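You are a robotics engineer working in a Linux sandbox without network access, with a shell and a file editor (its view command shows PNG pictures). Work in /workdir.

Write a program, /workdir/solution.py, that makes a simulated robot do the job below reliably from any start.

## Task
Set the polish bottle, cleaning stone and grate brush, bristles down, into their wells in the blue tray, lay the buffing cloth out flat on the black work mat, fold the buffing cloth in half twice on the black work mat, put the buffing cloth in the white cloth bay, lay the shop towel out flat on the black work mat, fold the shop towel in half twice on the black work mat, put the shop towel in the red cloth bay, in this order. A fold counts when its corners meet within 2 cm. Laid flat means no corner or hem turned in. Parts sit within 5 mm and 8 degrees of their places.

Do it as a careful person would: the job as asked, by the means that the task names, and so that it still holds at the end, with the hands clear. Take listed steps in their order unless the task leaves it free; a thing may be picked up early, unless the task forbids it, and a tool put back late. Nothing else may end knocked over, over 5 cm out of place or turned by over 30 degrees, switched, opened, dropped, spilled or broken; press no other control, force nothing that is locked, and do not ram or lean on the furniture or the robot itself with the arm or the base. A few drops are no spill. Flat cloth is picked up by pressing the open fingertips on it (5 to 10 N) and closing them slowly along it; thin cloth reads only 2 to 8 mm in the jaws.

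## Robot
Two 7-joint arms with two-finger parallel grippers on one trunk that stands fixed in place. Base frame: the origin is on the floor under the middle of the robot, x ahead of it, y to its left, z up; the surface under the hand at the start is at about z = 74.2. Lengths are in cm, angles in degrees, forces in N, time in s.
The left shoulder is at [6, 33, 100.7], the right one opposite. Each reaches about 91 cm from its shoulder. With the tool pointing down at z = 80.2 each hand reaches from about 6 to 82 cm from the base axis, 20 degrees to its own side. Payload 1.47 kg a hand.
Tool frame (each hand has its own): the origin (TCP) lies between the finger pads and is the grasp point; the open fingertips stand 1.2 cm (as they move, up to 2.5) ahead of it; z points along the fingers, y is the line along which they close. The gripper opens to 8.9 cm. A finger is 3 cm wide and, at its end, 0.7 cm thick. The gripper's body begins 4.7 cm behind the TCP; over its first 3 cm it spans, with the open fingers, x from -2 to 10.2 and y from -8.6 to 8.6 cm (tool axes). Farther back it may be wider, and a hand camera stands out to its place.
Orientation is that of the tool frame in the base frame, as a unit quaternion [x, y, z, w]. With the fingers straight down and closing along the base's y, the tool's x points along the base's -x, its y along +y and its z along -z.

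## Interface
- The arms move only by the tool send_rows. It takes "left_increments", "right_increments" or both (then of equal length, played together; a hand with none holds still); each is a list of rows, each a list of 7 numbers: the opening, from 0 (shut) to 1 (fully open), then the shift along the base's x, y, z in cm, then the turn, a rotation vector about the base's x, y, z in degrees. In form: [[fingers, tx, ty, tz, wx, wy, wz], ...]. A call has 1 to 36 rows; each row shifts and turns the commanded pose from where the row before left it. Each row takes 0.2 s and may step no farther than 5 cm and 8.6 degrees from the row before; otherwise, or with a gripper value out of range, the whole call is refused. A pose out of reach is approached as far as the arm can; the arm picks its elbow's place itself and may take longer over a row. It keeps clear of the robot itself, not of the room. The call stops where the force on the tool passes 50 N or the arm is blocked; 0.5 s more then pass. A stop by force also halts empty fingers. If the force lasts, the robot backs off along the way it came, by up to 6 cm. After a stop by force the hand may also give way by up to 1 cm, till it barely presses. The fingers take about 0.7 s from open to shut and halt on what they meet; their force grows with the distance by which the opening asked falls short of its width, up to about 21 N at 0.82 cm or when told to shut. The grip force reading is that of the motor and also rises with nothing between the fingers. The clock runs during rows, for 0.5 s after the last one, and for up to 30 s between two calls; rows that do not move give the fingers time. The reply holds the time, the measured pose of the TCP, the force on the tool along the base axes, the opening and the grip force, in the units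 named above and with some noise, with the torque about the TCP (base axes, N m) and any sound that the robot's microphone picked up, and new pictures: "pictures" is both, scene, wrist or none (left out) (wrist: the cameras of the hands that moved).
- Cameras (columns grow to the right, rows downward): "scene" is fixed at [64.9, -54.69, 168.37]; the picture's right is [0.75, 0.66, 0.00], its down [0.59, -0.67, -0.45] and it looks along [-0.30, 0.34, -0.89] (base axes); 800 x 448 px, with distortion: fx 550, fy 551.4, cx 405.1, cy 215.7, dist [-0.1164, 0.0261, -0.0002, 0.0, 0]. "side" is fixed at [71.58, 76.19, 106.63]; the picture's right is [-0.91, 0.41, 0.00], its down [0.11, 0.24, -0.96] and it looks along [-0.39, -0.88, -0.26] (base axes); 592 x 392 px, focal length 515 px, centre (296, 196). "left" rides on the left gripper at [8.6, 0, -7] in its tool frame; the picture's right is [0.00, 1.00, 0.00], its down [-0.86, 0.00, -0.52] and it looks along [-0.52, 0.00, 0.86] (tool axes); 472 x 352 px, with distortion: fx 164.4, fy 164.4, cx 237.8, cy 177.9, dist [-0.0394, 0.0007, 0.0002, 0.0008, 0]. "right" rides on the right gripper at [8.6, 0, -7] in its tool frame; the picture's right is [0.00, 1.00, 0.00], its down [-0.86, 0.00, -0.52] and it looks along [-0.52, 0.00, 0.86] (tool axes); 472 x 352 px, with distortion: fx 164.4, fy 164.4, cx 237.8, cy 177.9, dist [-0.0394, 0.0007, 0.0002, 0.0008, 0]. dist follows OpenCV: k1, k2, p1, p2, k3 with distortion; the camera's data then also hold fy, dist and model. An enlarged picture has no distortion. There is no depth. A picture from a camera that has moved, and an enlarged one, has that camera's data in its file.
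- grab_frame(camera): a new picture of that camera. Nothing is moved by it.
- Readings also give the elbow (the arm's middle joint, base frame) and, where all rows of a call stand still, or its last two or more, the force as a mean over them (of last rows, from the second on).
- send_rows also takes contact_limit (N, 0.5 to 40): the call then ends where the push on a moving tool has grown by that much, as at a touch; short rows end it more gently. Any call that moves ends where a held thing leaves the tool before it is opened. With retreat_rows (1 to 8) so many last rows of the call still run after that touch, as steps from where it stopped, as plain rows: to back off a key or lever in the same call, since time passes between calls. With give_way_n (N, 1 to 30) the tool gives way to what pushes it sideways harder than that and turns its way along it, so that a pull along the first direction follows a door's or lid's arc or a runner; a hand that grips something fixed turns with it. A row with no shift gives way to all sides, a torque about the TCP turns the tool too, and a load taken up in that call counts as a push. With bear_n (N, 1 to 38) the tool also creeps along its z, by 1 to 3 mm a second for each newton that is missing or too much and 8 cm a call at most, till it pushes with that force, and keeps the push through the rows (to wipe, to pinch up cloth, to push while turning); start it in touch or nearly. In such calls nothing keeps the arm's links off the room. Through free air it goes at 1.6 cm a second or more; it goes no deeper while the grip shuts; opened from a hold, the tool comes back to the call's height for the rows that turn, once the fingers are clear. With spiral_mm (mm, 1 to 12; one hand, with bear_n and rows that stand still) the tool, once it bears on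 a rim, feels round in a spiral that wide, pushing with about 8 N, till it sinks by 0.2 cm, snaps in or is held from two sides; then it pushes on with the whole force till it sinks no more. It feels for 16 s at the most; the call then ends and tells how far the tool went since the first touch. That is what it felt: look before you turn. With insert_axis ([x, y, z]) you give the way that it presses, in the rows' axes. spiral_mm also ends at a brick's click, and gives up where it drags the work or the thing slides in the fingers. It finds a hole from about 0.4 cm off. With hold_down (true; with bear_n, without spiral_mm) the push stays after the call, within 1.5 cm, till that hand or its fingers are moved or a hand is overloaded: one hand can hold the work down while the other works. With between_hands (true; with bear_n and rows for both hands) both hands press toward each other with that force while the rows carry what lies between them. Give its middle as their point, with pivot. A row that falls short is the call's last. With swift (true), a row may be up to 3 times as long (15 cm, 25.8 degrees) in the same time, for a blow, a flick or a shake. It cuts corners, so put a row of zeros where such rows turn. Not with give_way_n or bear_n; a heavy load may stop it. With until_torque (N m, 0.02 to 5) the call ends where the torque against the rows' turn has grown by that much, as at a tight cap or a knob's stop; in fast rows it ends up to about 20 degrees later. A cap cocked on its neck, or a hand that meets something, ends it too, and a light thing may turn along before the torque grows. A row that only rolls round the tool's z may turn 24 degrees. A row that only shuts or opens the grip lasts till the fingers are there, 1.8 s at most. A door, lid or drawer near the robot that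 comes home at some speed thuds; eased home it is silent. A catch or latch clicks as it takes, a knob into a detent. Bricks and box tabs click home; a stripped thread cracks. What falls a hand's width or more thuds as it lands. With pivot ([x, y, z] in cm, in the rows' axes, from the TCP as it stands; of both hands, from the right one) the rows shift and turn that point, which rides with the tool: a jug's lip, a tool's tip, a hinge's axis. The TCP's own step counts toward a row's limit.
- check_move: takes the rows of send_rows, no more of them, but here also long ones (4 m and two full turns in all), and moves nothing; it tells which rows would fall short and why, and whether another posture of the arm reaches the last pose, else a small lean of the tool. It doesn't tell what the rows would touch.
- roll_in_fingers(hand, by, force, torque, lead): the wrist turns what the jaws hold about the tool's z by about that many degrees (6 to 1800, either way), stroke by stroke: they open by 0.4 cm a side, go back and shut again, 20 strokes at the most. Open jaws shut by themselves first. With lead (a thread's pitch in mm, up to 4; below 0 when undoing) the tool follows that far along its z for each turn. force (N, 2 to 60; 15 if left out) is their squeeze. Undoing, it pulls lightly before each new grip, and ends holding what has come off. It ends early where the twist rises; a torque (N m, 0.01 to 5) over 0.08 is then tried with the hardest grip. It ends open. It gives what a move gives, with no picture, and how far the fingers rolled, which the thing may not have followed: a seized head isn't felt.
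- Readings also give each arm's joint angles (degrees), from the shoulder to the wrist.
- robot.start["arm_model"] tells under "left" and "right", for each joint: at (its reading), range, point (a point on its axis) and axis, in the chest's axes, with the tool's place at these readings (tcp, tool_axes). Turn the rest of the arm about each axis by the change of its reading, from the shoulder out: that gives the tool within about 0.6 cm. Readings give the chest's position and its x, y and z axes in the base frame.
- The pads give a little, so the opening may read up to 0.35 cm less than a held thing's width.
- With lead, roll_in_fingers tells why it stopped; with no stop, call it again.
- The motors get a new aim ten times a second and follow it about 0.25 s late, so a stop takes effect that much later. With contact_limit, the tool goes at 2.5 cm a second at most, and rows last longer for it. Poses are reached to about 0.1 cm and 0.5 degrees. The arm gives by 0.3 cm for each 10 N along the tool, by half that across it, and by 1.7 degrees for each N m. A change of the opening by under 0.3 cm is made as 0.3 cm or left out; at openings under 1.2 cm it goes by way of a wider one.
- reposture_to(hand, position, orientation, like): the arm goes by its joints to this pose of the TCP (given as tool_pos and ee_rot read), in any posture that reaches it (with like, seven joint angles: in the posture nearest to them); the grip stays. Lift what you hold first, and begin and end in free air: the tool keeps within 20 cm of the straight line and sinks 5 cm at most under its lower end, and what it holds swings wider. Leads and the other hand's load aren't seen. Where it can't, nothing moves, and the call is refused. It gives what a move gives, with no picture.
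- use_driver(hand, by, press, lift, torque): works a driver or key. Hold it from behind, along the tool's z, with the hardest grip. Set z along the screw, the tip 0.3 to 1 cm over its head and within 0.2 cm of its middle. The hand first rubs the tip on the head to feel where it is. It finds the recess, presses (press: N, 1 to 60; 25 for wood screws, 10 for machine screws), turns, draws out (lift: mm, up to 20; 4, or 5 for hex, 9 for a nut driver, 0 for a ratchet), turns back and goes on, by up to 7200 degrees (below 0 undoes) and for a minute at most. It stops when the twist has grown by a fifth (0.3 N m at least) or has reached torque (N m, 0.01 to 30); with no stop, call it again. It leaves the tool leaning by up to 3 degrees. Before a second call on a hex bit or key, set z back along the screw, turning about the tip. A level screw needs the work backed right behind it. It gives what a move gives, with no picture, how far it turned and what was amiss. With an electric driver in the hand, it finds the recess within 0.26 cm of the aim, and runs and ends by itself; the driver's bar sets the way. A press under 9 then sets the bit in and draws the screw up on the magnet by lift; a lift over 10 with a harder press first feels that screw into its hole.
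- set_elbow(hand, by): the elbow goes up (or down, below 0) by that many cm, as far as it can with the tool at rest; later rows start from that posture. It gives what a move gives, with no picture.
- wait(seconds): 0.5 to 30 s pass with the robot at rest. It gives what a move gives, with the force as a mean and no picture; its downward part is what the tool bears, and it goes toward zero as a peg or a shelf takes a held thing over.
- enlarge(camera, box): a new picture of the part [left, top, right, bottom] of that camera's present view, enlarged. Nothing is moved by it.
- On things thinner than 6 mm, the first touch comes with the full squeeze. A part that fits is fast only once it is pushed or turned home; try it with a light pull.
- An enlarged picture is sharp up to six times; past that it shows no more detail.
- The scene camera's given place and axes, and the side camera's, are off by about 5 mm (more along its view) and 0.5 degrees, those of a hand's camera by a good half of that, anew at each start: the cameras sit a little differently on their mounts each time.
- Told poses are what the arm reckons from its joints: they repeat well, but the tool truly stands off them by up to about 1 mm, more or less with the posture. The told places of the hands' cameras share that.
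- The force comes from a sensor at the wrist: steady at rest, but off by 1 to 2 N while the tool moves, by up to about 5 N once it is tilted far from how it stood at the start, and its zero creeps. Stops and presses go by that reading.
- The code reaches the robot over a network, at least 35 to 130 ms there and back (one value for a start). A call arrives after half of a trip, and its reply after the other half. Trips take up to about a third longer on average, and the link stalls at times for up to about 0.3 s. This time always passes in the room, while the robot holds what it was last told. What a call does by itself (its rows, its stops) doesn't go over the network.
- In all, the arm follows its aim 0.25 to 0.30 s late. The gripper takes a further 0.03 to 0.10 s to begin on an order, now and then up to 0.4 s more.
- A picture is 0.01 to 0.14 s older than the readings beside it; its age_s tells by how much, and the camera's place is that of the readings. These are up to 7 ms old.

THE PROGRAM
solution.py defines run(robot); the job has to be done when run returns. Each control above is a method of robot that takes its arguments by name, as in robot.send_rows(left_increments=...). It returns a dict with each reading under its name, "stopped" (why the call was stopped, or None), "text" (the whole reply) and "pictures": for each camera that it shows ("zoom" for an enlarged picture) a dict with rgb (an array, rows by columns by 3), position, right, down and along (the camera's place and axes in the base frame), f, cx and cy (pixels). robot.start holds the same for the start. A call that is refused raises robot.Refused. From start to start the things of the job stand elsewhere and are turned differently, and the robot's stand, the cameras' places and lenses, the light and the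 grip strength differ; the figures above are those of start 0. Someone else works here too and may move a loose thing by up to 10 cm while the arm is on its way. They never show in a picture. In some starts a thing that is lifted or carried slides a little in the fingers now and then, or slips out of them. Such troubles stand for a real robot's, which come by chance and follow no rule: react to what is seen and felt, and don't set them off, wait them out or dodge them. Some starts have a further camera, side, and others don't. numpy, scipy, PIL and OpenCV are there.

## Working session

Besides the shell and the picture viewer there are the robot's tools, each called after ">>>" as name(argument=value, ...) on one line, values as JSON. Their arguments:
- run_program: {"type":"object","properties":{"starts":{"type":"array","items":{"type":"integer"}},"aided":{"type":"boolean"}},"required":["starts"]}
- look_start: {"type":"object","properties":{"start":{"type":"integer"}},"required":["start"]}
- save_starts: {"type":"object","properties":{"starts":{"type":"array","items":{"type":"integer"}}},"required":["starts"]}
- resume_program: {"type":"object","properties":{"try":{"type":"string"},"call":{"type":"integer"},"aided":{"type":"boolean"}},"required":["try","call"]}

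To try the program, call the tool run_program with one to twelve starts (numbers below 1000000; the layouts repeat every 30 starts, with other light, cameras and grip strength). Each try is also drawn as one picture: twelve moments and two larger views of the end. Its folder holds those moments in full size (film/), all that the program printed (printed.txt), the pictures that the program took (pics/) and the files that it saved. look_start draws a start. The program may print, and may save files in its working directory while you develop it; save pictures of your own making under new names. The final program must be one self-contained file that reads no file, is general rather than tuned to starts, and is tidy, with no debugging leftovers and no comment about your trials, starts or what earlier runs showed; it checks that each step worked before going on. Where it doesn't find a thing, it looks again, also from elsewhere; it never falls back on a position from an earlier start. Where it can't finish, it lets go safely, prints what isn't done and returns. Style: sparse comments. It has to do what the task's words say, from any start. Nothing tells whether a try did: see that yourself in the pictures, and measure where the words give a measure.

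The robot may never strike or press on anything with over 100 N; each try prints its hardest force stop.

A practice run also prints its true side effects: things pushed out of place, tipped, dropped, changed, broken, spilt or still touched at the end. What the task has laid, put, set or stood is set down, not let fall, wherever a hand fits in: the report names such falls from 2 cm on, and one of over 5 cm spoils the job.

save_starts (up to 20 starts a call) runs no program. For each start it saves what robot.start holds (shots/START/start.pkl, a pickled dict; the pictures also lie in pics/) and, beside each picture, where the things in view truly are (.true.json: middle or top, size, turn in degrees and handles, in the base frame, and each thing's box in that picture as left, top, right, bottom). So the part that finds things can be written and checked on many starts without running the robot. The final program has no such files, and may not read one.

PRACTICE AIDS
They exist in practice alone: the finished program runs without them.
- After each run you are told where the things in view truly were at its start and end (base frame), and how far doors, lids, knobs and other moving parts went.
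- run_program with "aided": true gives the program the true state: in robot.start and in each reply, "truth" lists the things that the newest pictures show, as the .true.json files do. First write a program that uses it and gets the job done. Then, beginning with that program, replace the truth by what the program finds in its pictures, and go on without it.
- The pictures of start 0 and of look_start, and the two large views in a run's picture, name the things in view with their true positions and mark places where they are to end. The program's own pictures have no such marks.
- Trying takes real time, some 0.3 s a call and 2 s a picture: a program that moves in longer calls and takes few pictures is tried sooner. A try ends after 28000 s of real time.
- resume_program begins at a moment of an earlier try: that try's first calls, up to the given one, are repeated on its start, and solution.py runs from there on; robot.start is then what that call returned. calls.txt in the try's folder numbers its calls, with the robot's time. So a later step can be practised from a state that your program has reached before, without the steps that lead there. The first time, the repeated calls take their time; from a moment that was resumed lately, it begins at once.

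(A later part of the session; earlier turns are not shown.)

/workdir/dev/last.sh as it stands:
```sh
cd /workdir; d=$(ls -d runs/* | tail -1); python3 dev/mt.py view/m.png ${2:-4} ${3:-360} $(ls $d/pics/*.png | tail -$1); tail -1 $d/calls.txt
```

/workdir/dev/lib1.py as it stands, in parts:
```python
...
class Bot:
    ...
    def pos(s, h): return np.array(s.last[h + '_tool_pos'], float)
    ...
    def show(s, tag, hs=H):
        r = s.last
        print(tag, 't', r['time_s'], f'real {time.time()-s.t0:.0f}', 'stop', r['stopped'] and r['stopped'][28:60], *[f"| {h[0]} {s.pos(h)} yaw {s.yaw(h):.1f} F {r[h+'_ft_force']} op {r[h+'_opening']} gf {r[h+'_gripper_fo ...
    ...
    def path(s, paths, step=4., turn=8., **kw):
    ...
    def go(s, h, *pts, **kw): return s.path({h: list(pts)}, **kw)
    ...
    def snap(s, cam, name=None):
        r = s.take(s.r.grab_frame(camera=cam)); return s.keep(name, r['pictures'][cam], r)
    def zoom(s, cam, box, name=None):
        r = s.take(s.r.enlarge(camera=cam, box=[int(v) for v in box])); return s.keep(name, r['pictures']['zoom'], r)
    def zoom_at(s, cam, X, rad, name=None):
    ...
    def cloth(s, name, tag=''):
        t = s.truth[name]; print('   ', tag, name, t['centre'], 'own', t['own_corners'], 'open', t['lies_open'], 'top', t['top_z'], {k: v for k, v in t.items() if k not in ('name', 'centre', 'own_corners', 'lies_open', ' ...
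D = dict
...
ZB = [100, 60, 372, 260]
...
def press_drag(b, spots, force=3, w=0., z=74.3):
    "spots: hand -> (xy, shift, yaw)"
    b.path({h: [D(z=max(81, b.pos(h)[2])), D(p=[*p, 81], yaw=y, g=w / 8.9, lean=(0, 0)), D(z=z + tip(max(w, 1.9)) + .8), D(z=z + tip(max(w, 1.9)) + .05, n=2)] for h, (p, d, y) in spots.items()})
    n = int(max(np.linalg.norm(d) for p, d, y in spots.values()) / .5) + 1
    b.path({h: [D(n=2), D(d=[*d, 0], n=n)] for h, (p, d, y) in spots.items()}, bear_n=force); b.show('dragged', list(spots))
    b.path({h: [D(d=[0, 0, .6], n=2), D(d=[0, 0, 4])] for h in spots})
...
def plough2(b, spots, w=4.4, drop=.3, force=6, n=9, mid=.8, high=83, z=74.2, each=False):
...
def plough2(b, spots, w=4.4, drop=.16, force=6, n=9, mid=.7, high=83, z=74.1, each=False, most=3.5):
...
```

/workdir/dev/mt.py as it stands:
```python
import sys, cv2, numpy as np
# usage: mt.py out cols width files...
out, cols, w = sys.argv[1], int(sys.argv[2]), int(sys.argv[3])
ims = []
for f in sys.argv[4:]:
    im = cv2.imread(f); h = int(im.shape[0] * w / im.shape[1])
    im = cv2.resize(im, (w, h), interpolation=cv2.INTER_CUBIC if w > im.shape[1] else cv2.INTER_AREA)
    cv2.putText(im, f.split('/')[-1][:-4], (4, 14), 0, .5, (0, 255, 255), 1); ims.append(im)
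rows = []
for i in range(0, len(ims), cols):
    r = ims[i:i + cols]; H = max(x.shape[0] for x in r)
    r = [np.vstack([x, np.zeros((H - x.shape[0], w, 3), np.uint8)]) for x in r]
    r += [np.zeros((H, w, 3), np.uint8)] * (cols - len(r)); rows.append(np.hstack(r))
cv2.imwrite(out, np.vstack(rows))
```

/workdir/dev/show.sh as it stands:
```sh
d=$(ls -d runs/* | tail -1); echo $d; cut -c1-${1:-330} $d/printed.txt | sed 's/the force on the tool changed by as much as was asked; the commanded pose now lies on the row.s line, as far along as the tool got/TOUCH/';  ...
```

>>> resume_program(try="runs/030_start8", call=69, aided=true)

```text
start 8: the program ran to its end; ended at 161 s after 36 calls; force stops 0; side effects: none; picture: runs/041_start8/film.png
truly, at the start (base frame, cm): polish bottle middle [54.2, -4.1, 80.1], turned 105.0 degrees; cleaning stone middle [52.4, -17.3, 76.3], turned -41.0 degrees; grate brush middle [35.8, -12.0, 76.1], turned 14.0 degrees; buffing cloth middle [37.0, 22.6, 74.6], its own corners [[26.5, 36.2, 74.1], [28.3, 9.6, 74.1], [46.9, 9.1, 74.1], [46.5, 35.3, 74.1]], 62% lying open; black work mat top [45.6, -11.1, 74.2], turned -90.0 degrees; white cloth bay top [36.6, -45.3, 74.3], turned -90.0 degrees; shop towel middle [62.3, 23.3, 74.9], its own corners [[54.3, 36.2, 74.1], [50.6, 10.3, 74.2], [72.7, 11.2, 74.1], [72.6, 36.9, 74.1]], 61% lying open; red cloth bay top [54.6, -45.3, 74.3], turned -90.0 degrees; care kit tray middle [45.6, -42.1, 75.5], turned -90.0 degrees
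truly, at the end (base frame, cm): polish bottle middle [32.7, -32.6, 80.3], turned 105.0 degrees; cleaning stone middle [41.6, -32.6, 76.5], turned -89.0 degrees; grate brush middle [54.8, -32.6, 76.4], turned 90.0 degrees; buffing cloth middle [41.6, -3.1, 74.6], its own corners [[34.9, 4.3, 74.6], [34.7, 2.2, 75.9], [34.8, 2.0, 75.4], [35.4, 3.5, 74.4]], 26% lying open; black work mat top [45.6, -11.1, 74.2], turned -90.0 degrees; white cloth bay top [36.6, -45.3, 74.3], turned -90.0 degrees; shop towel middle [62.3, 23.3, 74.9], its own corners [[54.3, 36.2, 74.1], [50.6, 10.3, 74.2], [72.7, 11.2, 74.1], [72.6, 36.9, 74.1]], 61% lying open; red cloth bay top [54.6, -45.3, 74.3], turned -90.0 degrees; care kit tray middle [45.6, -42.1, 75.5], turned -90.0 degrees
[ 47.68 -21.32  76.85] yaw 179.8 F [-0.1, -2.4, 5.7] op 0.68 gf 5.9
     tilt 2.86 cop toward outer -1.21 F [ 0.  -2.6  5.6]
weak [(0.6, 3.6)]
pinched t 150.7 real 110 stop None | l [ 47.67 -21.12  76.82] yaw 179.5 F [-0.1, -1.4, 2.9] op 0.31 gf 21.6
     buffing cloth [41.6, -10.0, 74.5] own [[34.9, 4.2, 74.7], [35.0, -21.0, 74.9], [35.5, -20.9, 75.8], [35.4, 3.5, 74.6]] open 0.47 top 76.9 {}
     buffing cloth [41.6, -9.7, 75.0] own [[34.9, 4.2, 74.7], [34.9, -19.5, 77.5], [35.4, -19.4, 78.3], [35.4, 3.5, 74.5]] open 0.44 top 79.4 {}
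over t 155.5 real 131 stop None | l [47.65 -1.07 80.09] yaw 179.9 F [0.4, 1.1, -0.5] op 0.31 gf 21.8 | r [35.68 -1.14 80.05] yaw -0.1 F [0.9, 0.1, 0.3] op 0.29 gf 22.0
     buffing cloth [41.6, -3.9, 75.3] own [[34.9, 4.3, 74.7], [34.8, -2.2, 77.7], [35.3, -1.8, 78.5], [35.4, 3.5, 74.5]] open 0.27 top 79.5 {}
SHORT {'left': (array([47.64,  2.15, 77.5 ]), array([47.65,  0.81, 78.51])), 'right': (array([35.68,  2.15, 77.5 ]), array([35.65,  0.23, 78.97]))} time_s: 157.2
left_tool_pos: [47.65, 0.81, 78.51]
left_ee_rot: [0.971, -0.001, 0.001, 0.239]
left_ft_force: [-0.2, 1.1, -0.3]
left_wrist_torque: [-0.13, 0.08, -0.02]
left_opening: 0.31
left_gripper_force: 22.0
left_joint angles: [-136.4, -22.7, 169.2, 124.3, 60.4, 31.1, -18.4]
left_elbow: [18.31, 22.71, 125.71]
right_tool_pos: [35.65, 0.23, 78.97]
right_ee_rot: [0.0, 0.968, -0.23, 0.105]
right_ft_force: [1.6, -0.1, -0.1]
right_wrist_torque: [0.05, 0.11, -0.04]
right_opening: 0.29
right_gripper_force: 21.9
right_joint angles: [110.8, 38.4, -55.8, 119.3, 8.2, 54.2, -128.7]
right_elbow: [2.8, -12.3, 121.81]
right hand out of reach, approached as far as the arm can: row 3 (row 3: the arm would meet the other arm; short by 0.8 cm and 1.0 degrees)
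left joints allow a turn about the tool's z of: [150.0, -10.0]
right joints allow a turn about the tool's z of: [210.0, -60.0]
chest position: [0.0,
down t 157.2 real 141 stop None | l [47.65  0.81 78.51] yaw 179.9 F [-0.2, 1.1, -0.3] op 0.31 gf 22.0 | r [35.65  0.23 78.97] yaw -0.0 F [1.6, -0.1, -0.1] op 0.29 gf 21.9
     buffing cloth [41.6, -3.4, 75.0] own [[34.9, 4.3, 74.6], [34.9, -0.9, 76.7], [35.4, -0.5, 77.5], [35.4, 3.5, 74.5]] open 0.26 top 78.2 {}
     buffing cloth [41.6, -3.3, 74.8] own [[34.9, 4.3, 74.6], [35.1, -1.0, 77.7], [35.1, -0.1, 77.5], [35.4, 3.5, 74.5]] open 0.26 top 77.7 {}
     buffing cloth [41.6, -3.1, 74.6] own [[34.9, 4.3, 74.6], [34.7, 2.2, 75.9], [34.8, 2.0, 75.4], [35.4, 3.5, 74.4]] open 0.26 top 75.9 {}
```

```bash
cd /workdir; sh dev/last.sh 14 4 400
```

```text
105 161.2 s enlarge
```

View /workdir/view/m.png

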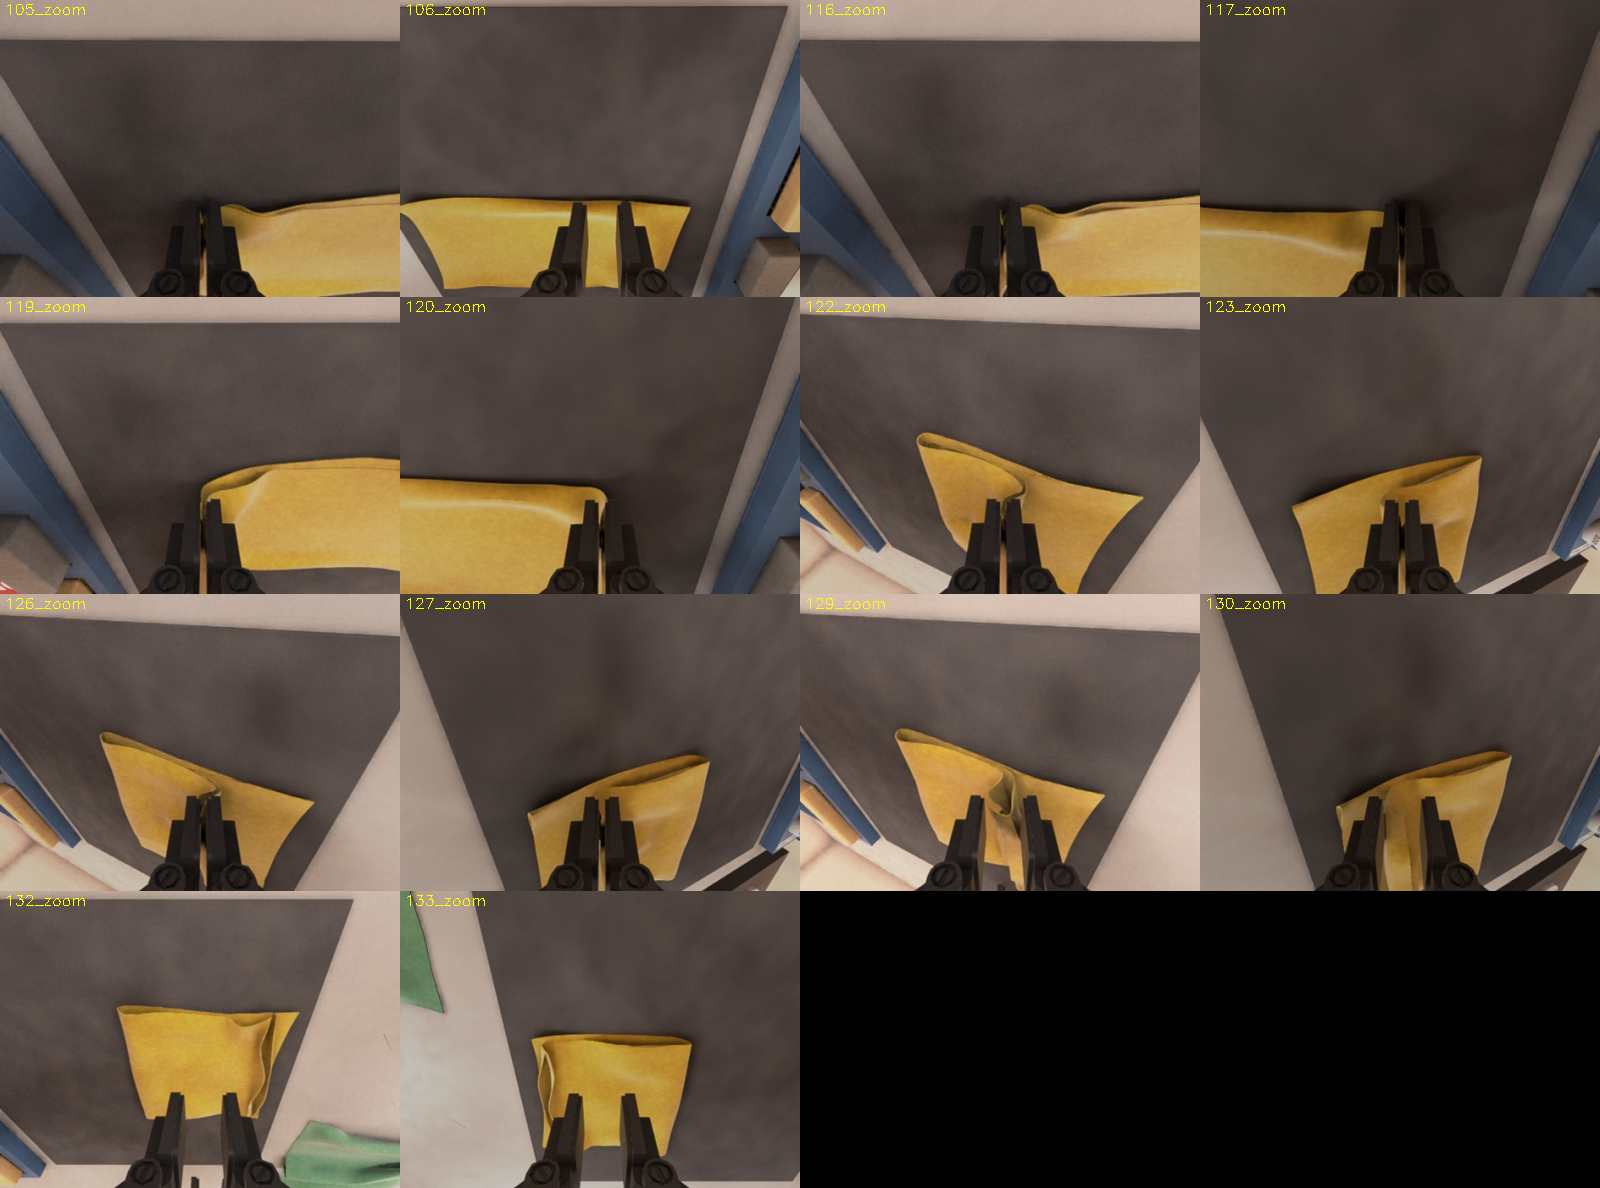

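```bash
cd /workdir; tail -38 runs/041_start8/calls.txt | tr '\n' ';'; cat > dev/e24.py <<'E'
def run(robot):
    b = Bot(robot); N = 'buffing cloth'; h = 'right'
    b.path({'left': [D(p=[40, 25, 95], lean=(0, 0))], 'right': [D(p=[38, -10, 90], lean=(0, 0))]})
    b.go(h, D(p=[41.8, -9, 84], yaw=-180)); b.snap(h); b.cloth(N)
    import json
    plough2(b, {h: ([41.8, -10.2 + 3.7], (0, -1), (1, 0), 0, -180)}, w=5.2, drop=.25, each=True, most=4.5)
    b.cloth(N)
    if b.last[h + '_opening'] < .1: return
    b.go(h, D(d=[0, 2, 5]), D(d=[0, 2, 9]), step=2); b.zoom(h, ZB); b.zoom_at('scene', b.pos(h) - [0, 0, 6], 20); b.cloth(N)
    bx, by = 36.6, -45.3
    b.go(h, D(z=97), D(p=[bx + 12, by, 97], yaw=-270), D(p=[bx + 10, by, 88.5], lean=(20, 0)), D(n=3)); b.zoom(h, ZB); b.cloth(N)
    b.go(h, D(p=[bx + 5, by, 85], lean=(25, 0)), D(p=[bx + 0, by, 80.5], lean=(30, 0)), step=1.5); b.zoom(h, ZB); b.cloth(N)
    b.go(h, D(p=[bx - 4.5, by, 77.6], lean=(30, 0)), step=1.5); b.zoom(h, ZB); b.cloth(N)
    b.go(h, D(g=2 / 8.9, d=[-.5, 0, .3], n=2), D(d=[-1.5, 0, 2], n=3), D(d=[0, 0, 3]), D(p=[bx, by - 2, 88], lean=(0, 0), g=1)); b.snap(h); b.cloth(N)
E
cat dev/lib1.py dev/e24.py > solution.py
```

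```text
68 115.8 s send_rows;69 115.8 s enlarge;70 115.8 s grab_frame;71 118.7 s send_rows;72 120.3 s send_rows;73 121.7 s send_rows;74 124.7 s send_rows;75 125.7 s send_rows;76 131.3 s send_rows;77 132.1 s send_rows;78 133.1 s send_rows;79 134.3 s send_rows;80 134.3 s enlarge;81 134.3 s enlarge;82 136.1 s send_rows;83 138.3 s send_rows;84 141.3 s send_rows;85 142.3 s send_rows;86 147.9 s send_rows;87 149.2 s send_rows;88 150.7 s send_rows;89 150.7 s enlarge;90 150.7 s enlarge;91 151.7 s send_rows;92 151.8 s enlarge;93 151.8 s enlarge;94 155.5 s send_rows;95 155.6 s enlarge;96 155.6 s enlarge;97 157.2 s send_rows;98 157.2 s enlarge;99 157.3 s enlarge;100 158.7 s send_rows;101 158.7 s enlarge;102 158.8 s enlarge;103 161.2 s send_rows;104 161.2 s enlarge;105 161.2 s enlarge;
```

>>> resume_program(try="runs/041_start8", call=105, aided=true)

```text
start 8: the program ran to its end; ended at 195 s after 27 calls; force stops 0; side effects: none; picture: runs/042_start8/film.png
truly, at the start (base frame, cm): polish bottle middle [54.2, -4.1, 80.1], turned 105.0 degrees; cleaning stone middle [52.4, -17.3, 76.3], turned -41.0 degrees; grate brush middle [35.8, -12.0, 76.1], turned 14.0 degrees; buffing cloth middle [37.0, 22.6, 74.6], its own corners [[26.5, 36.2, 74.1], [28.3, 9.6, 74.1], [46.9, 9.1, 74.1], [46.5, 35.3, 74.1]], 62% lying open; black work mat top [45.6, -11.1, 74.2], turned -90.0 degrees; white cloth bay top [36.6, -45.3, 74.3], turned -90.0 degrees; shop towel middle [62.3, 23.3, 74.9], its own corners [[54.3, 36.2, 74.1], [50.6, 10.3, 74.2], [72.7, 11.2, 74.1], [72.6, 36.9, 74.1]], 61% lying open; red cloth bay top [54.6, -45.3, 74.3], turned -90.0 degrees; care kit tray middle [45.6, -42.1, 75.5], turned -90.0 degrees
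truly, at the end (base frame, cm): polish bottle middle [32.7, -32.6, 80.3], turned 105.0 degrees; cleaning stone middle [41.6, -32.6, 76.5], turned -89.0 degrees; grate brush middle [54.8, -32.6, 76.4], turned 90.0 degrees; buffing cloth middle [37.7, -45.2, 75.1], its own corners [[44.7, -38.5, 74.9], [43.8, -38.9, 76.2], [42.5, -39.2, 74.9], [44.7, -41.5, 74.5]], 24% lying open; black work mat top [45.6, -11.1, 74.2], turned -90.0 degrees; white cloth bay top [36.6, -45.3, 74.3], turned -90.0 degrees; shop towel middle [62.3, 23.3, 74.9], its own corners [[54.3, 36.2, 74.1], [50.6, 10.3, 74.2], [72.7, 11.2, 74.1], [72.6, 36.9, 74.1]], 61% lying open; red cloth bay top [54.6, -45.3, 74.3], turned -90.0 degrees; care kit tray middle [45.6, -42.1, 75.5], turned -90.0 degrees
.9
     tilt 2.86 cop toward outer -0.43 F [-0.7 -4.   5.4]
step t 176.5 real 27 stop None | r [41.89 -7.93 76.82] yaw -180.3 F [-1.3, -3.9, 7.9] op 1.85 gf 0.6
     tilt 4.7 cop toward outer 0.02 F [-2.  -3.8  7.9]
step t 178.9 real 37 stop None | r [41.89 -7.11 76.86] yaw -179.8 F [0.2, -1.7, 5.2] op 0.6 gf 2.5
     tilt 4.93 cop toward outer -1.13 F [-0.5 -1.6  5.2]
half t 178.9 real 39 stop None | r [41.89 -7.11 76.86] yaw -179.8 F [0.2, -1.7, 5.2] op 0.6 gf 2.5
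     tilt 4.93 cop toward outer -1.13 F [-0.5 -1.6  5.2]
pinched t 180.9 real 47 stop None | r [41.77 -7.11 76.9 ] yaw -179.7 F [1.0, -0.6, 0.7] op 0.29 gf 21.9
     buffing cloth [41.5, -2.9, 74.7] own [[34.9, 4.4, 74.6], [34.8, 2.4, 76.0], [34.9, 1.5, 75.3], [35.4, 3.5, 74.4]] open 0.23 top 77.0 {}
     buffing cloth [41.5, -2.7, 84.2] own [[34.7, -3.6, 76.8], [34.8, -1.7, 78.3], [35.0, -1.4, 79.9], [36.5, -5.2, 77.2]] open 0.09 top 91.0 {}
     buffing cloth [48.1, -45.2, 81.9] own [[46.4, -39.6, 74.4], [50.4, -38.8, 76.2], [49.5, -38.9, 77.6], [46.6, -40.7, 74.5]] open 0.11 top 88.5 {}
     buffing cloth [41.9, -45.2, 77.4] own [[46.5, -39.5, 74.5], [48.5, -39.1, 77.8], [46.9, -39.6, 77.1], [46.3, -41.6, 74.5]] open 0.22 top 80.4 {}
     buffing cloth [37.8, -45.2, 75.2] own [[44.7, -38.5, 74.8], [43.7, -39.0, 76.5], [42.5, -39.3, 75.2], [44.7, -41.6, 74.5]] open 0.23 top 77.6 {}
SHORT {'right': (array([ 36.6, -47.3,  88. ]), array([ 30.61, -45.38,  79.34]))} time_s: 194.5
left_tool_pos: [39.94, 25.03, 94.99]
left_ee_rot: [1.0, -0.001, 0.001, 0.002]
left_ft_force: [0.4, 0.3, 0.0]
left_wrist_torque: [-0.03, 0.06, 0.0]
left_opening: 2.0
left_gripper_force: 0.1
left_joint angles: [-119.8, 31.0, 137.9, 141.2, -22.3, 64.5, 32.3]
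left_elbow: [3.21, 44.9, 127.8]
right_tool_pos: [30.61, -45.38, 79.34]
right_ee_rot: [0.683, -0.682, 0.183, -0.186]
right_ft_force: [0.9, -0.2, 0.1]
right_wrist_torque: [0.03, 0.12, 0.0]
right_opening: 2.0
right_gripper_force: 0.1
right_joint angles: [154.5, 20.7, -175.3, 174.7, 102.1, 12.4, -30.0]
right_elbow: [1.18, -30.21, 130.0]
right hand out of reach, approached as far as the arm can: row 5 (row 5: the arm would meet the robot's body; short by 0.8 cm and 0.0 degrees)
right joints allow a turn about the tool's z of: [200.0, 0.0]
chest position: [0.0, 0.0, 100.68]
chest axes: [[1.0, 0.0, 0.0], [0.0, 1.0, 0.0], [0.0, 0.
     buffing cloth [37.7, -45.2, 75.1] own [[44.7, -38.5, 74.9], [43.8, -38.9, 76.2], [42.5, -39.2, 74.9], [44.7, -41.5, 74.5]] open 0.24 top 77.3 {}
```

```bash
cd /workdir; sh dev/last.sh 12 4 400; sh dev/show.sh
```

```text
132 194.5 s grab_frame
runs/042_start8
     buffing cloth [41.6, -3.1, 74.6] own [[34.9, 4.3, 74.6], [34.7, 2.2, 75.9], [34.8, 2.0, 75.4], [35.4, 3.5, 74.4]] open 0.26 top 75.9 {}
at t 171.7 real 10 stop None | r [41.7  -9.15 76.72] yaw -179.7 F [0.7, -0.1, 0.0] op 5.15 gf 0.0
     tilt 2.41 cop toward outer -0.0 F [0. 0. 0.]
step t 173.2 real 15 stop None | r [41.74 -9.14 76.59] yaw -179.8 F [-1.2, -0.8, 5.4] op 5.2 gf 0.4
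     tilt 2.29 cop toward outer 1.26 F [-1.9 -0.7  5.4]
step t 174.9 real 20 stop None | r [41.89 -8.69 76.76] yaw -180.1 F [0.0, -4.1, 5.4] op 3.72 gf 0.9
     tilt 2.86 cop toward outer -0.43 F [-0.7 -4.   5.4]
step t 176.5 real 27 stop None | r [41.89 -7.93 76.82] yaw -180.3 F [-1.3, -3.9, 7.9] op 1.85 gf 0.6
     tilt 4.7 cop toward outer 0.02 F [-2.  -3.8  7.9]
step t 178.9 real 37 stop None | r [41.89 -7.11 76.86] yaw -179.8 F [0.2, -1.7, 5.2] op 0.6 gf 2.5
     tilt 4.93 cop toward outer -1.13 F [-0.5 -1.6  5.2]
half t 178.9 real 39 stop None | r [41.89 -7.11 76.86] yaw -179.8 F [0.2, -1.7, 5.2] op 0.6 gf 2.5
     tilt 4.93 cop toward outer -1.13 F [-0.5 -1.6  5.2]
pinched t 180.9 real 47 stop None | r [41.77 -7.11 76.9 ] yaw -179.7 F [1.0, -0.6, 0.7] op 0.29 gf 21.9
     buffing cloth [41.5, -2.9, 74.7] own [[34.9, 4.4, 74.6], [34.8, 2.4, 76.0], [34.9, 1.5, 75.3], [35.4, 3.5, 74.4]] open 0.23 top 77.0 {}
     buffing cloth [41.5, -2.7, 84.2] own [[34.7, -3.6, 76.8], [34.8, -1.7, 78.3], [35.0, -1.4, 79.9], [36.5, -5.2, 77.2]] open 0.09 top 91.0 {}
     buffing cloth [48.1, -45.2, 81.9] own [[46.4, -39.6, 74.4], [50.4, -38.8, 76.2], [49.5, -38.9, 77.6], [46.6, -40.7, 74.5]] open 0.11 top 88.5 {}
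     buffing cloth [41.9, -45.2, 77.4] own [[46.5, -39.5, 74.5], [48.5, -39.1, 77.8], [46.9, -39.6, 77.1], [46.3, -41.6, 74.5]] open 0.22 top 80.4 {}
     buffing cloth [37.8, -45.2, 75.2] own [[44.7, -38.5, 74.8], [43.7, -39.0, 76.5], [42.5, -39.3, 75.2], [44.7, -41.6, 74.5]] open 0.23 top 77.6 {}
SHORT {'right': (array([ 36.6, -47.3,  88. ]), array([ 30.61, -45.38,  79.34]))} time_s: 194.5
left_tool_pos: [39.94, 25.03, 94.99]
left_ee_rot: [1.0, -0.001, 0.001, 0.002]
left_ft_force: [0.4, 0.3, 0.0]
left_wrist_torque: [-0.03, 0.06, 0.0]
left_opening: 2.0
left_gripper_force: 0.1
left_joint angles: [-119.8, 31.0, 137.9, 141.2, -22.3, 64.5, 32.3]
left_elbow: [3.21, 44.9, 127.8]
right_tool_pos: [30.61, -45.38, 79.34]
right_ee_rot: [0.683, -0.682, 0.183, -0.186]
right_ft_force: [0.9, -0.2, 0.1]
right_wrist_torque: [0.03, 0.12, 0.0]
right_opening: 2.0
right_gripper_force: 0.1
right_joint angles: [154.5, 20.7, -175.3, 174.7, 102.1, 12.4, -30.0]
right_elbow: [1.18, -30.21, 130.0]
right hand out of reach, approached as far as the arm can: row 5 (row 5: the arm would meet the robot's body; short by 0.8 cm and 0.0 degrees)
right joints allow a turn about the tool's z of: [200.0, 0.0]
chest position: [0.0, 0.0, 100.68]
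chest axes: [[1.0, 0.0, 0.0], [0.0, 1.0, 0.0], [0.0, 0.
     buffing cloth [37.7, -45.2, 75.1] own [[44.7, -38.5, 74.9], [43.8, -38.9, 76.2], [42.5, -39.2, 74.9], [44.7, -41.5, 74.5]] open 0.24 top 77.3 {}
132 194.5 s grab_frame
```

View /workdir/view/m.png

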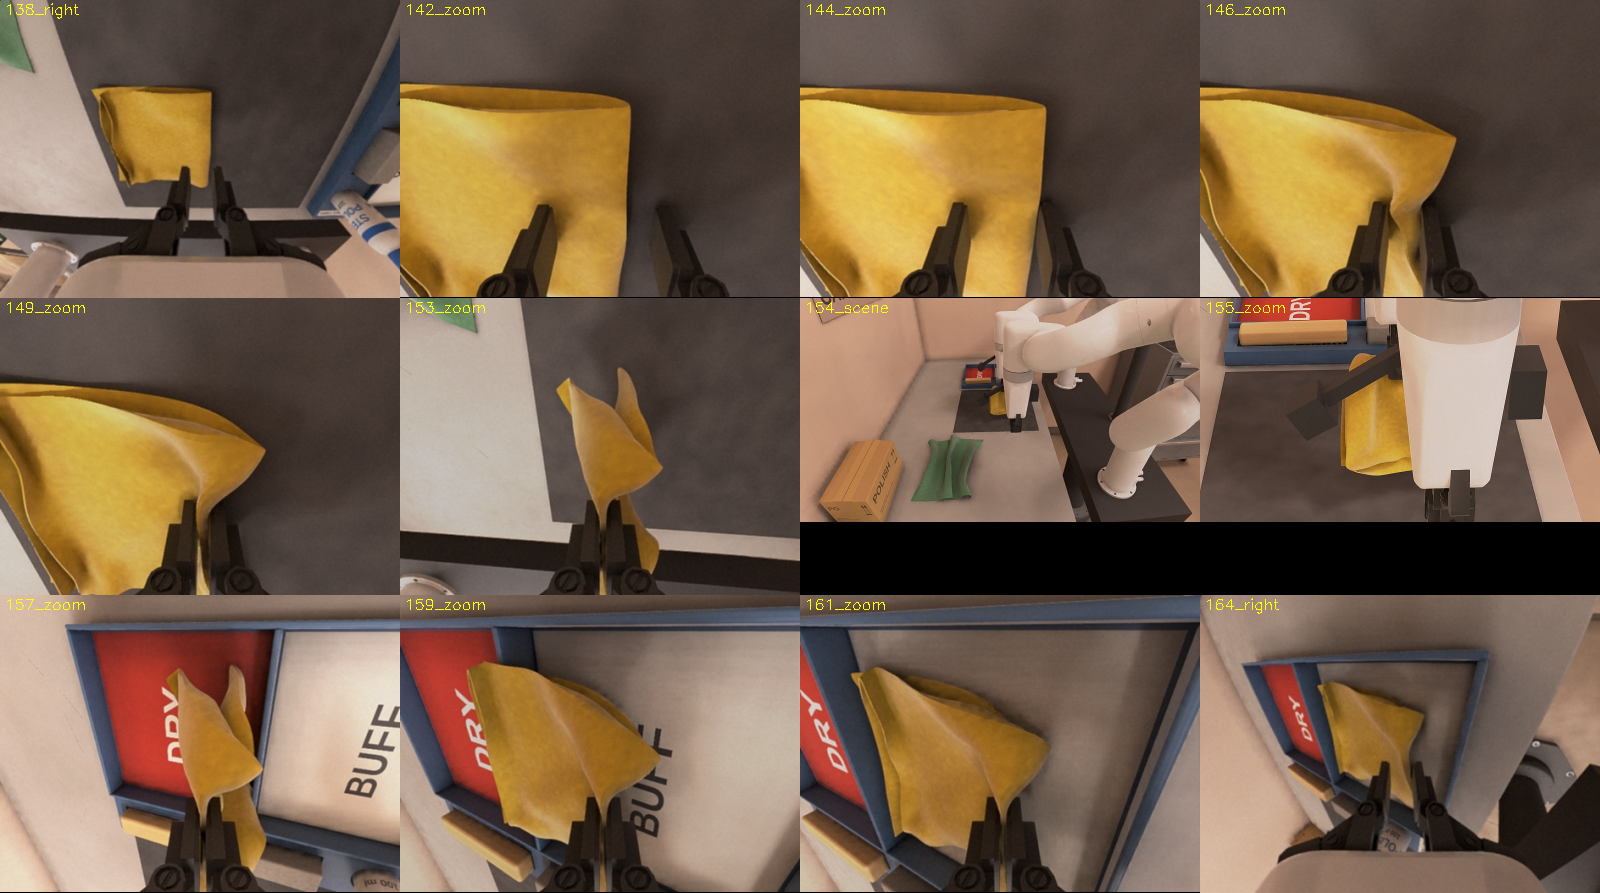

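```bash
cd /workdir; cat > dev/e25.py <<'E'
def run(robot):
    b = Bot(robot); N = 'buffing cloth'; yl, yr = 3.95, -23.75
    S = {'left': -8, 'right': 15}; X = {'left': 47.9, 'right': 35.55}; ym = (yl + yr) / 2; tl = 12
    b.path({h: [D(p=[X[h], y, z], lean=(S[h], -l)) for y, z, l in ((yr + 7, 83.5, 0), (ym - 2, 86.5, 0), (ym + 4, 85, 5), (yl - 6, 80.5, tl))] for h in H}, step=2); b.show('over'); b.cloth(N)
    b.path({h: [D(p=[X[h], yl - 3.1 + 2.5 * np.sin(np.radians(tl)), 78.3], lean=(S[h], -tl))] for h in H}, step=1); b.show('down'); b.zoom('right', ZB); b.zoom('left', ZB); b.cloth(N)
    b.path({h: [D(g=2.4 / 8.9, d=[0, .8, 0], n=2), D(n=1)] for h in H}); b.zoom('right', ZB); b.zoom('left', ZB); b.cloth(N)
    b.path({h: [D(d=[0, 3, .3], n=3), D(d=[0, 0, 3]), D(d=[0, -6, 2], lean=(S[h], 0))] for h in H}); b.zoom('right', ZB); b.zoom('left', ZB); b.cloth(N)
    h = 'right'
    b.path({'left': [D(p=[42, 30, 95], lean=(0, 0))], 'right': [D(p=[38, -4, 88], lean=(0, 0))]})
    b.go(h, D(p=[41.8, 2, 84], yaw=0)); b.snap(h); b.cloth(N)
    plough2(b, {h: ([41.8, yl - 3.7], (0, 1), (1, 0), 0, 0)}, w=5.2, drop=.25, most=4.5)
    b.zoom(h, ZB); b.cloth(N)
    if b.last[h + '_opening'] < .1: return
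    b.go(h, D(d=[0, -2, 5]), D(d=[0, -4, 9]), step=2); b.zoom(h, ZB); b.cloth(N)
    bx, by = 36.6, -45.3
    b.go(h, D(z=102), D(p=[bx + 4, by + 10, 102], yaw=-140), D(p=[bx, by + 6.5, 99], yaw=-180), D(p=[bx, by + 6.2, 89], lean=(0, 15)), D(n=3)); b.zoom(h, ZB); b.cloth(N)
    b.go(h, D(p=[bx, by + 4, 86], lean=(0, 20)), D(p=[bx, by + 0, 81.5]), step=1.5); b.zoom(h, ZB); b.cloth(N)
    b.go(h, D(p=[bx, by - 4.6, 78.3]), step=1.5); b.zoom(h, ZB); b.cloth(N)
    b.go(h, D(g=2.4 / 8.9, d=[0, -.8, .3], n=2), D(d=[0, -1, 2], n=3), D(d=[0, 0, 3]), D(p=[bx, by - 2, 88], lean=(0, 0), g=1)); b.snap(h); b.cloth(N)
E
cat dev/lib1.py dev/e25.py > solution.py
```

```text
(no output)
```

>>> resume_program(try="runs/041_start8", call=93, aided=true)

```text
start 8: the program ran to its end; ended at 196 s after 31 calls; force stops 0; side effects: none; picture: runs/043_start8/film.png
truly, at the start (base frame, cm): polish bottle middle [54.2, -4.1, 80.1], turned 105.0 degrees; cleaning stone middle [52.4, -17.3, 76.3], turned -41.0 degrees; grate brush middle [35.8, -12.0, 76.1], turned 14.0 degrees; buffing cloth middle [37.0, 22.6, 74.6], its own corners [[26.5, 36.2, 74.1], [28.3, 9.6, 74.1], [46.9, 9.1, 74.1], [46.5, 35.3, 74.1]], 62% lying open; black work mat top [45.6, -11.1, 74.2], turned -90.0 degrees; white cloth bay top [36.6, -45.3, 74.3], turned -90.0 degrees; shop towel middle [62.3, 23.3, 74.9], its own corners [[54.3, 36.2, 74.1], [50.6, 10.3, 74.2], [72.7, 11.2, 74.1], [72.6, 36.9, 74.1]], 61% lying open; red cloth bay top [54.6, -45.3, 74.3], turned -90.0 degrees; care kit tray middle [45.6, -42.1, 75.5], turned -90.0 degrees
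truly, at the end (base frame, cm): polish bottle middle [32.7, -32.6, 80.3], turned 105.0 degrees; cleaning stone middle [41.6, -32.6, 76.5], turned -89.0 degrees; grate brush middle [54.8, -32.6, 76.4], turned 90.0 degrees; buffing cloth middle [37.8, -40.9, 76.2], its own corners [[46.2, -29.3, 77.5], [41.9, -53.2, 75.6], [41.2, -53.1, 75.8], [43.9, -28.8, 77.4]], 41% lying open; black work mat top [45.6, -11.1, 74.2], turned -90.0 degrees; white cloth bay top [36.6, -45.3, 74.3], turned -90.0 degrees; shop towel middle [62.3, 23.3, 74.9], its own corners [[54.3, 36.2, 74.1], [50.6, 10.3, 74.2], [72.7, 11.2, 74.1], [72.6, 36.9, 74.1]], 61% lying open; red cloth bay top [54.6, -45.3, 74.3], turned -90.0 degrees; care kit tray middle [45.6, -42.1, 75.5], turned -90.0 degrees
over t 155.0 real 19 stop None | l [47.81 -2.12 80.55] yaw 179.8 F [-0.6, 0.4, -0.3] op 0.31 gf 21.8 | r [35.5  -2.04 80.55] yaw -0.0 F [1.5, -0.1, 0.4] op 0.31 gf 21.7
     buffing cloth [41.6, -4.0, 75.4] own [[34.9, 4.3, 74.7], [34.9, -2.6, 78.1], [35.4, -2.4, 78.9], [35.4, 3.5, 74.5]] open 0.27 top 80.2 {}
down t 156.8 real 31 stop None | l [47.95  1.47 78.23] yaw 179.8 F [-1.5, 0.8, 0.0] op 0.31 gf 21.5 | r [35.56  1.27 78.23] yaw -0.0 F [2.1, 0.2, 0.2] op 0.31 gf 22.0
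     buffing cloth [41.6, -2.5, 74.9] own [[34.9, 4.5, 74.5], [34.9, 0.7, 75.8], [35.4, 0.9, 76.6], [35.4, 3.5, 74.4]] open 0.25 top 77.8 {}
     buffing cloth [41.6, -2.4, 74.8] own [[34.9, 4.5, 74.5], [35.6, 0.9, 77.7], [35.2, 1.7, 77.4], [35.4, 3.5, 74.4]] open 0.25 top 77.7 {}
     buffing cloth [41.6, -2.2, 74.6] own [[34.9, 4.5, 74.5], [34.9, 3.9, 76.1], [34.8, 3.5, 75.4], [35.4, 3.5, 74.4]] open 0.26 top 76.1 {}
     buffing cloth [41.6, -2.2, 74.6] own [[34.9, 4.5, 74.5], [34.9, 3.9, 76.1], [34.8, 3.5, 75.4], [35.4, 3.5, 74.4]] open 0.26 top 76.1 {}
at t 168.1 real 60 stop None | r [41.84  2.94 76.81] yaw -0.2 F [0.5, -0.1, 0.3] op 5.15 gf 0.0
     tilt 2.18 cop toward outer 0.0 F [0. 0. 0.]
half t 171.1 real 77 stop None | r [41.91  1.03 76.89] yaw 0.0 F [0.8, 1.8, 4.5] op 0.75 gf 4.7
     tilt 4.36 cop toward outer 0.01 F [0.3 1.9 4.2]
weak [(0.73, 4.4)]
pinched t 180.7 real 116 stop None | r [41.89  0.82 76.89] yaw -0.3 F [0.5, -0.1, 3.0] op 0.47 gf 22.4
     buffing cloth [41.6, -2.8, 74.8] own [[37.0, 4.0, 75.5], [36.1, 2.8, 77.7], [36.4, 2.3, 76.7], [36.0, 3.6, 74.9]] open 0.23 top 77.7 {}
     buffing cloth [41.6, -4.2, 80.3] own [[36.1, 4.5, 74.5], [35.9, -3.5, 91.5], [36.0, -4.4, 91.0], [35.8, 3.6, 74.6]] open 0.2 top 91.5 {}
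     buffing cloth [37.8, -37.0, 80.8] own [[46.2, -29.3, 77.4], [41.5, -41.8, 88.8], [39.8, -40.8, 89.0], [43.9, -28.9, 77.1]] open 0.2 top 89.9 {}
     buffing cloth [37.7, -39.3, 77.4] own [[46.2, -29.3, 77.4], [41.6, -47.9, 80.5], [40.0, -46.9, 81.0], [43.9, -28.8, 77.3]] open 0.3 top 82.3 {}
     buffing cloth [37.8, -40.7, 76.5] own [[46.2, -29.3, 77.4], [42.0, -51.7, 77.8], [40.3, -51.6, 78.0], [43.9, -28.8, 77.4]] open 0.38 top 80.7 {}
     buffing cloth [37.8, -40.9, 76.2] own [[46.2, -29.3, 77.5], [41.9, -53.2, 75.6], [41.2, -53.1, 75.8], [43.9, -28.8, 77.4]] open 0.41 top 80.7 {}
```

```bash
cd /workdir; sh dev/last.sh 13 4 400; sh dev/show.sh 220 | head -30
```

```text
124 196.1 s grab_frame
runs/043_start8
over t 155.0 real 19 stop None | l [47.81 -2.12 80.55] yaw 179.8 F [-0.6, 0.4, -0.3] op 0.31 gf 21.8 | r [35.5  -2.04 80.55] yaw -0.0 F [1.5, -0.1, 0.4] op 0.31 gf 21.7
     buffing cloth [41.6, -4.0, 75.4] own [[34.9, 4.3, 74.7], [34.9, -2.6, 78.1], [35.4, -2.4, 78.9], [35.4, 3.5, 74.5]] open 0.27 top 80.2 {}
down t 156.8 real 31 stop None | l [47.95  1.47 78.23] yaw 179.8 F [-1.5, 0.8, 0.0] op 0.31 gf 21.5 | r [35.56  1.27 78.23] yaw -0.0 F [2.1, 0.2, 0.2] op 0.31 gf 22.0
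     buffing cloth [41.6, -2.5, 74.9] own [[34.9, 4.5, 74.5], [34.9, 0.7, 75.8], [35.4, 0.9, 76.6], [35.4, 3.5, 74.4]] open 0.25 top 77.8 {}
     buffing cloth [41.6, -2.4, 74.8] own [[34.9, 4.5, 74.5], [35.6, 0.9, 77.7], [35.2, 1.7, 77.4], [35.4, 3.5, 74.4]] open 0.25 top 77.7 {}
     buffing cloth [41.6, -2.2, 74.6] own [[34.9, 4.5, 74.5], [34.9, 3.9, 76.1], [34.8, 3.5, 75.4], [35.4, 3.5, 74.4]] open 0.26 top 76.1 {}
     buffing cloth [41.6, -2.2, 74.6] own [[34.9, 4.5, 74.5], [34.9, 3.9, 76.1], [34.8, 3.5, 75.4], [35.4, 3.5, 74.4]] open 0.26 top 76.1 {}
at t 168.1 real 60 stop None | r [41.84  2.94 76.81] yaw -0.2 F [0.5, -0.1, 0.3] op 5.15 gf 0.0
     tilt 2.18 cop toward outer 0.0 F [0. 0. 0.]
half t 171.1 real 77 stop None | r [41.91  1.03 76.89] yaw 0.0 F [0.8, 1.8, 4.5] op 0.75 gf 4.7
     tilt 4.36 cop toward outer 0.01 F [0.3 1.9 4.2]
weak [(0.73, 4.4)]
pinched t 180.7 real 116 stop None | r [41.89  0.82 76.89] yaw -0.3 F [0.5, -0.1, 3.0] op 0.47 gf 22.4
     buffing cloth [41.6, -2.8, 74.8] own [[37.0, 4.0, 75.5], [36.1, 2.8, 77.7], [36.4, 2.3, 76.7], [36.0, 3.6, 74.9]] open 0.23 top 77.7 {}
     buffing cloth [41.6, -4.2, 80.3] own [[36.1, 4.5, 74.5], [35.9, -3.5, 91.5], [36.0, -4.4, 91.0], [35.8, 3.6, 74.6]] open 0.2 top 91.5 {}
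     buffing cloth [37.8, -37.0, 80.8] own [[46.2, -29.3, 77.4], [41.5, -41.8, 88.8], [39.8, -40.8, 89.0], [43.9, -28.9, 77.1]] open 0.2 top 89.9 {}
     buffing cloth [37.7, -39.3, 77.4] own [[46.2, -29.3, 77.4], [41.6, -47.9, 80.5], [40.0, -46.9, 81.0], [43.9, -28.8, 77.3]] open 0.3 top 82.3 {}
     buffing cloth [37.8, -40.7, 76.5] own [[46.2, -29.3, 77.4], [42.0, -51.7, 77.8], [40.3, -51.6, 78.0], [43.9, -28.8, 77.4]] open 0.38 top 80.7 {}
     buffing cloth [37.8, -40.9, 76.2] own [[46.2, -29.3, 77.5], [41.9, -53.2, 75.6], [41.2, -53.1, 75.8], [43.9, -28.8, 77.4]] open 0.41 top 80.7 {}
124 196.1 s grab_frame
```

View /workdir/view/m.png

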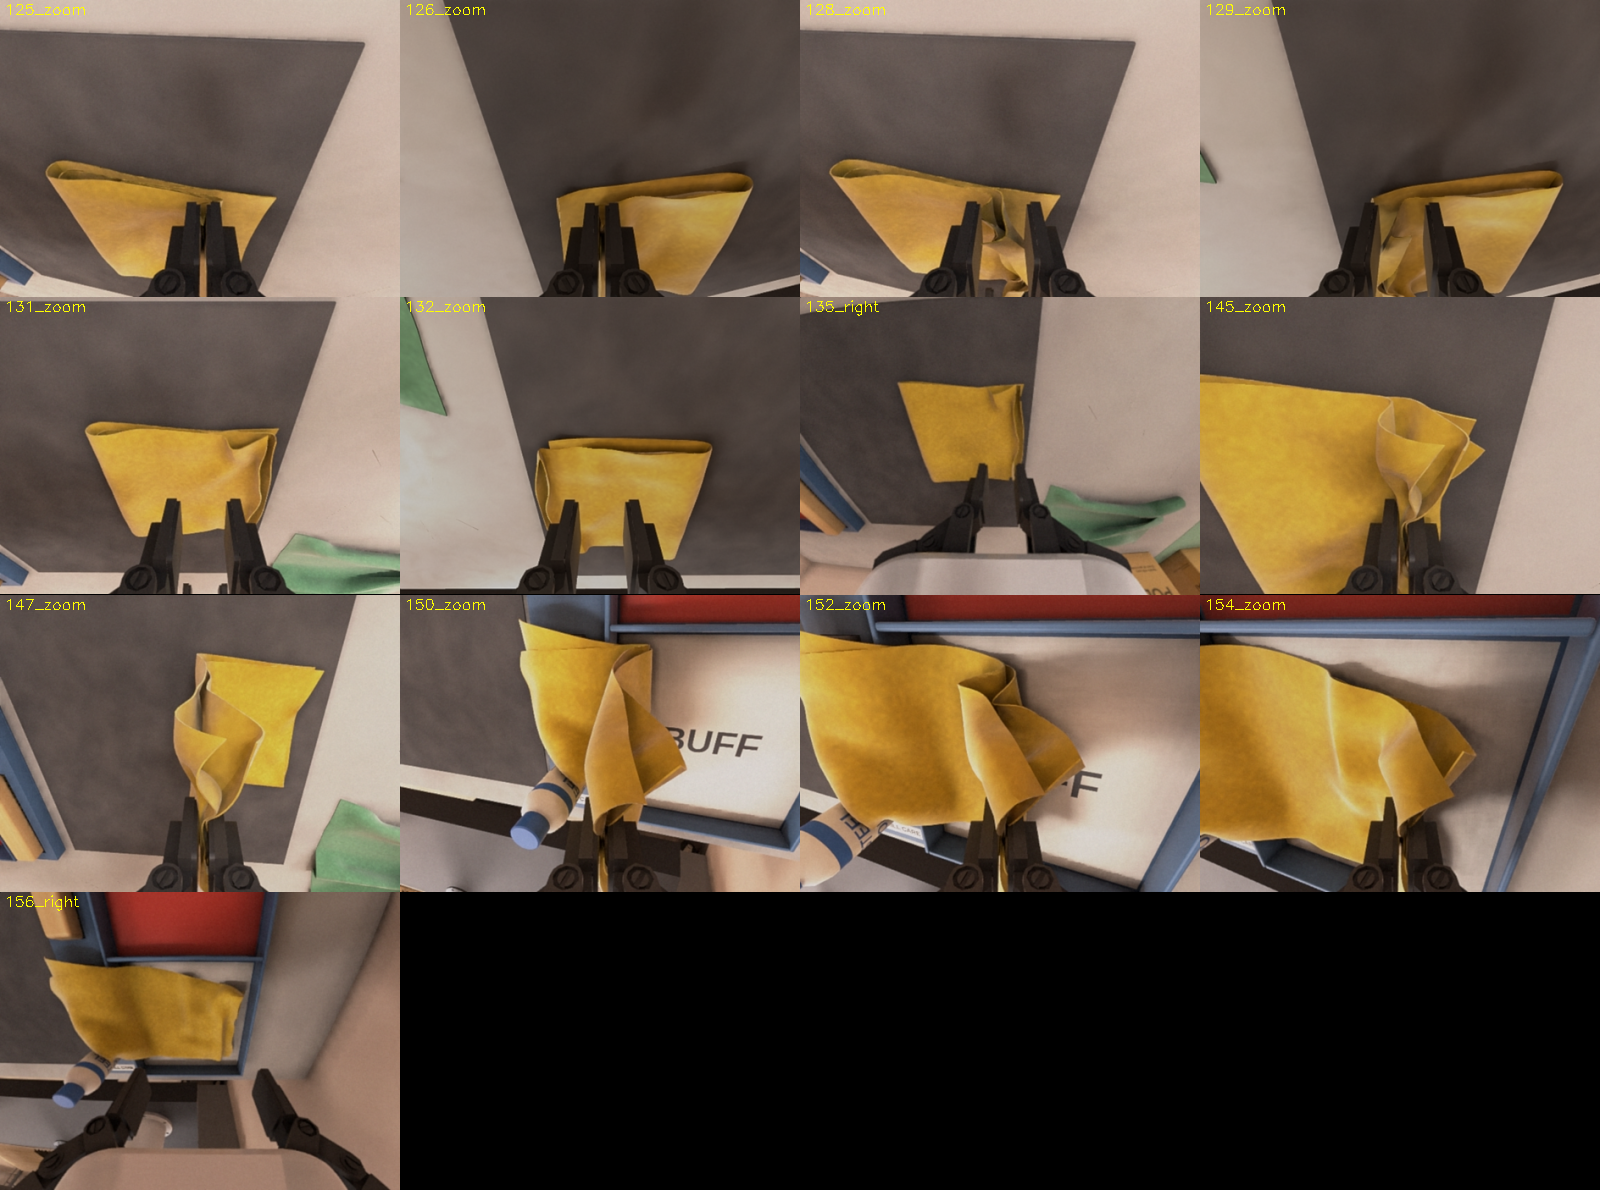

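```bash
cd /workdir; tail -32 runs/043_start8/calls.txt | tr '\n' ';'; cat > dev/e24.py <<'E'
def run(robot):
    b = Bot(robot); N = 'buffing cloth'; h = 'right'; yc = -9.7; xg = 41.0; m = 3.6
    press_drag(b, {h: ([36.2, 1.6], (0, .8), 0)}, force=3, z=74.6)
    b.go(h, D(p=[38, -2, 84])); b.zoom(h, ZB); b.cloth(N)
    b.go(h, D(p=[xg, -9, 84], yaw=0)); b.snap(h); b.cloth(N)
    plough2(b, {h: ([xg, yc + m], (0, -1), (1, 0), 0, 0)}, w=m + 1.2, drop=.25, most=4.5)
    b.zoom(h, ZB); b.cloth(N)
    if b.last[h + '_opening'] < .1: return
    b.go(h, D(d=[0, 1.5, 4.5]), D(d=[0, 3.5, 4]), D(d=[0, 4, 2.5]), D(d=[0, 1, 4]), step=2); b.zoom(h, ZB); b.cloth(N)
    bx, by = 36.6, -45.3; by += xg - 42
    b.go(h, D(z=102), D(p=[bx + 4, by + 10, 102], yaw=-180), D(p=[bx - 8, by, 99], yaw=-270), D(p=[bx - 12, by, 92], lean=(-30, 0)), D(n=3)); b.zoom(h, ZB); b.cloth(N)
    for x, z in ((-9.5, 88.5), (-3.5, 86), (1, 82.5), (5.2, 77.8)):
        b.go(h, D(p=[bx + x, by, z], lean=(-30, 0)), step=1.5); b.zoom(h, ZB); b.cloth(N)
    b.go(h, D(g=2.4 / 8.9, d=[.8, 0, .3], n=2), D(d=[1, 0, 2], n=3), D(d=[0, 0, 3]), D(p=[bx, by - 2, 88], lean=(0, 0), g=1)); b.snap(h); b.cloth(N)
E
cat dev/lib1.py dev/e24.py > solution.py
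```

```text
93 151.8 s enlarge;94 155.0 s send_rows;95 156.8 s send_rows;96 156.8 s enlarge;97 156.9 s enlarge;98 158.1 s send_rows;99 158.1 s enlarge;100 158.2 s enlarge;101 160.4 s send_rows;102 160.5 s enlarge;103 160.5 s enlarge;104 163.7 s send_rows;105 165.0 s send_rows;106 165.0 s grab_frame;107 166.6 s send_rows;108 168.1 s send_rows;109 171.1 s send_rows;110 172.1 s send_rows;111 177.7 s send_rows;112 179.1 s send_rows;113 180.7 s send_rows;114 180.7 s enlarge;115 182.9 s send_rows;116 183.0 s enlarge;117 190.0 s send_rows;118 190.0 s enlarge;119 192.2 s send_rows;120 192.3 s enlarge;121 193.7 s send_rows;122 193.7 s enlarge;123 196.1 s send_rows;124 196.1 s grab_frame;
```

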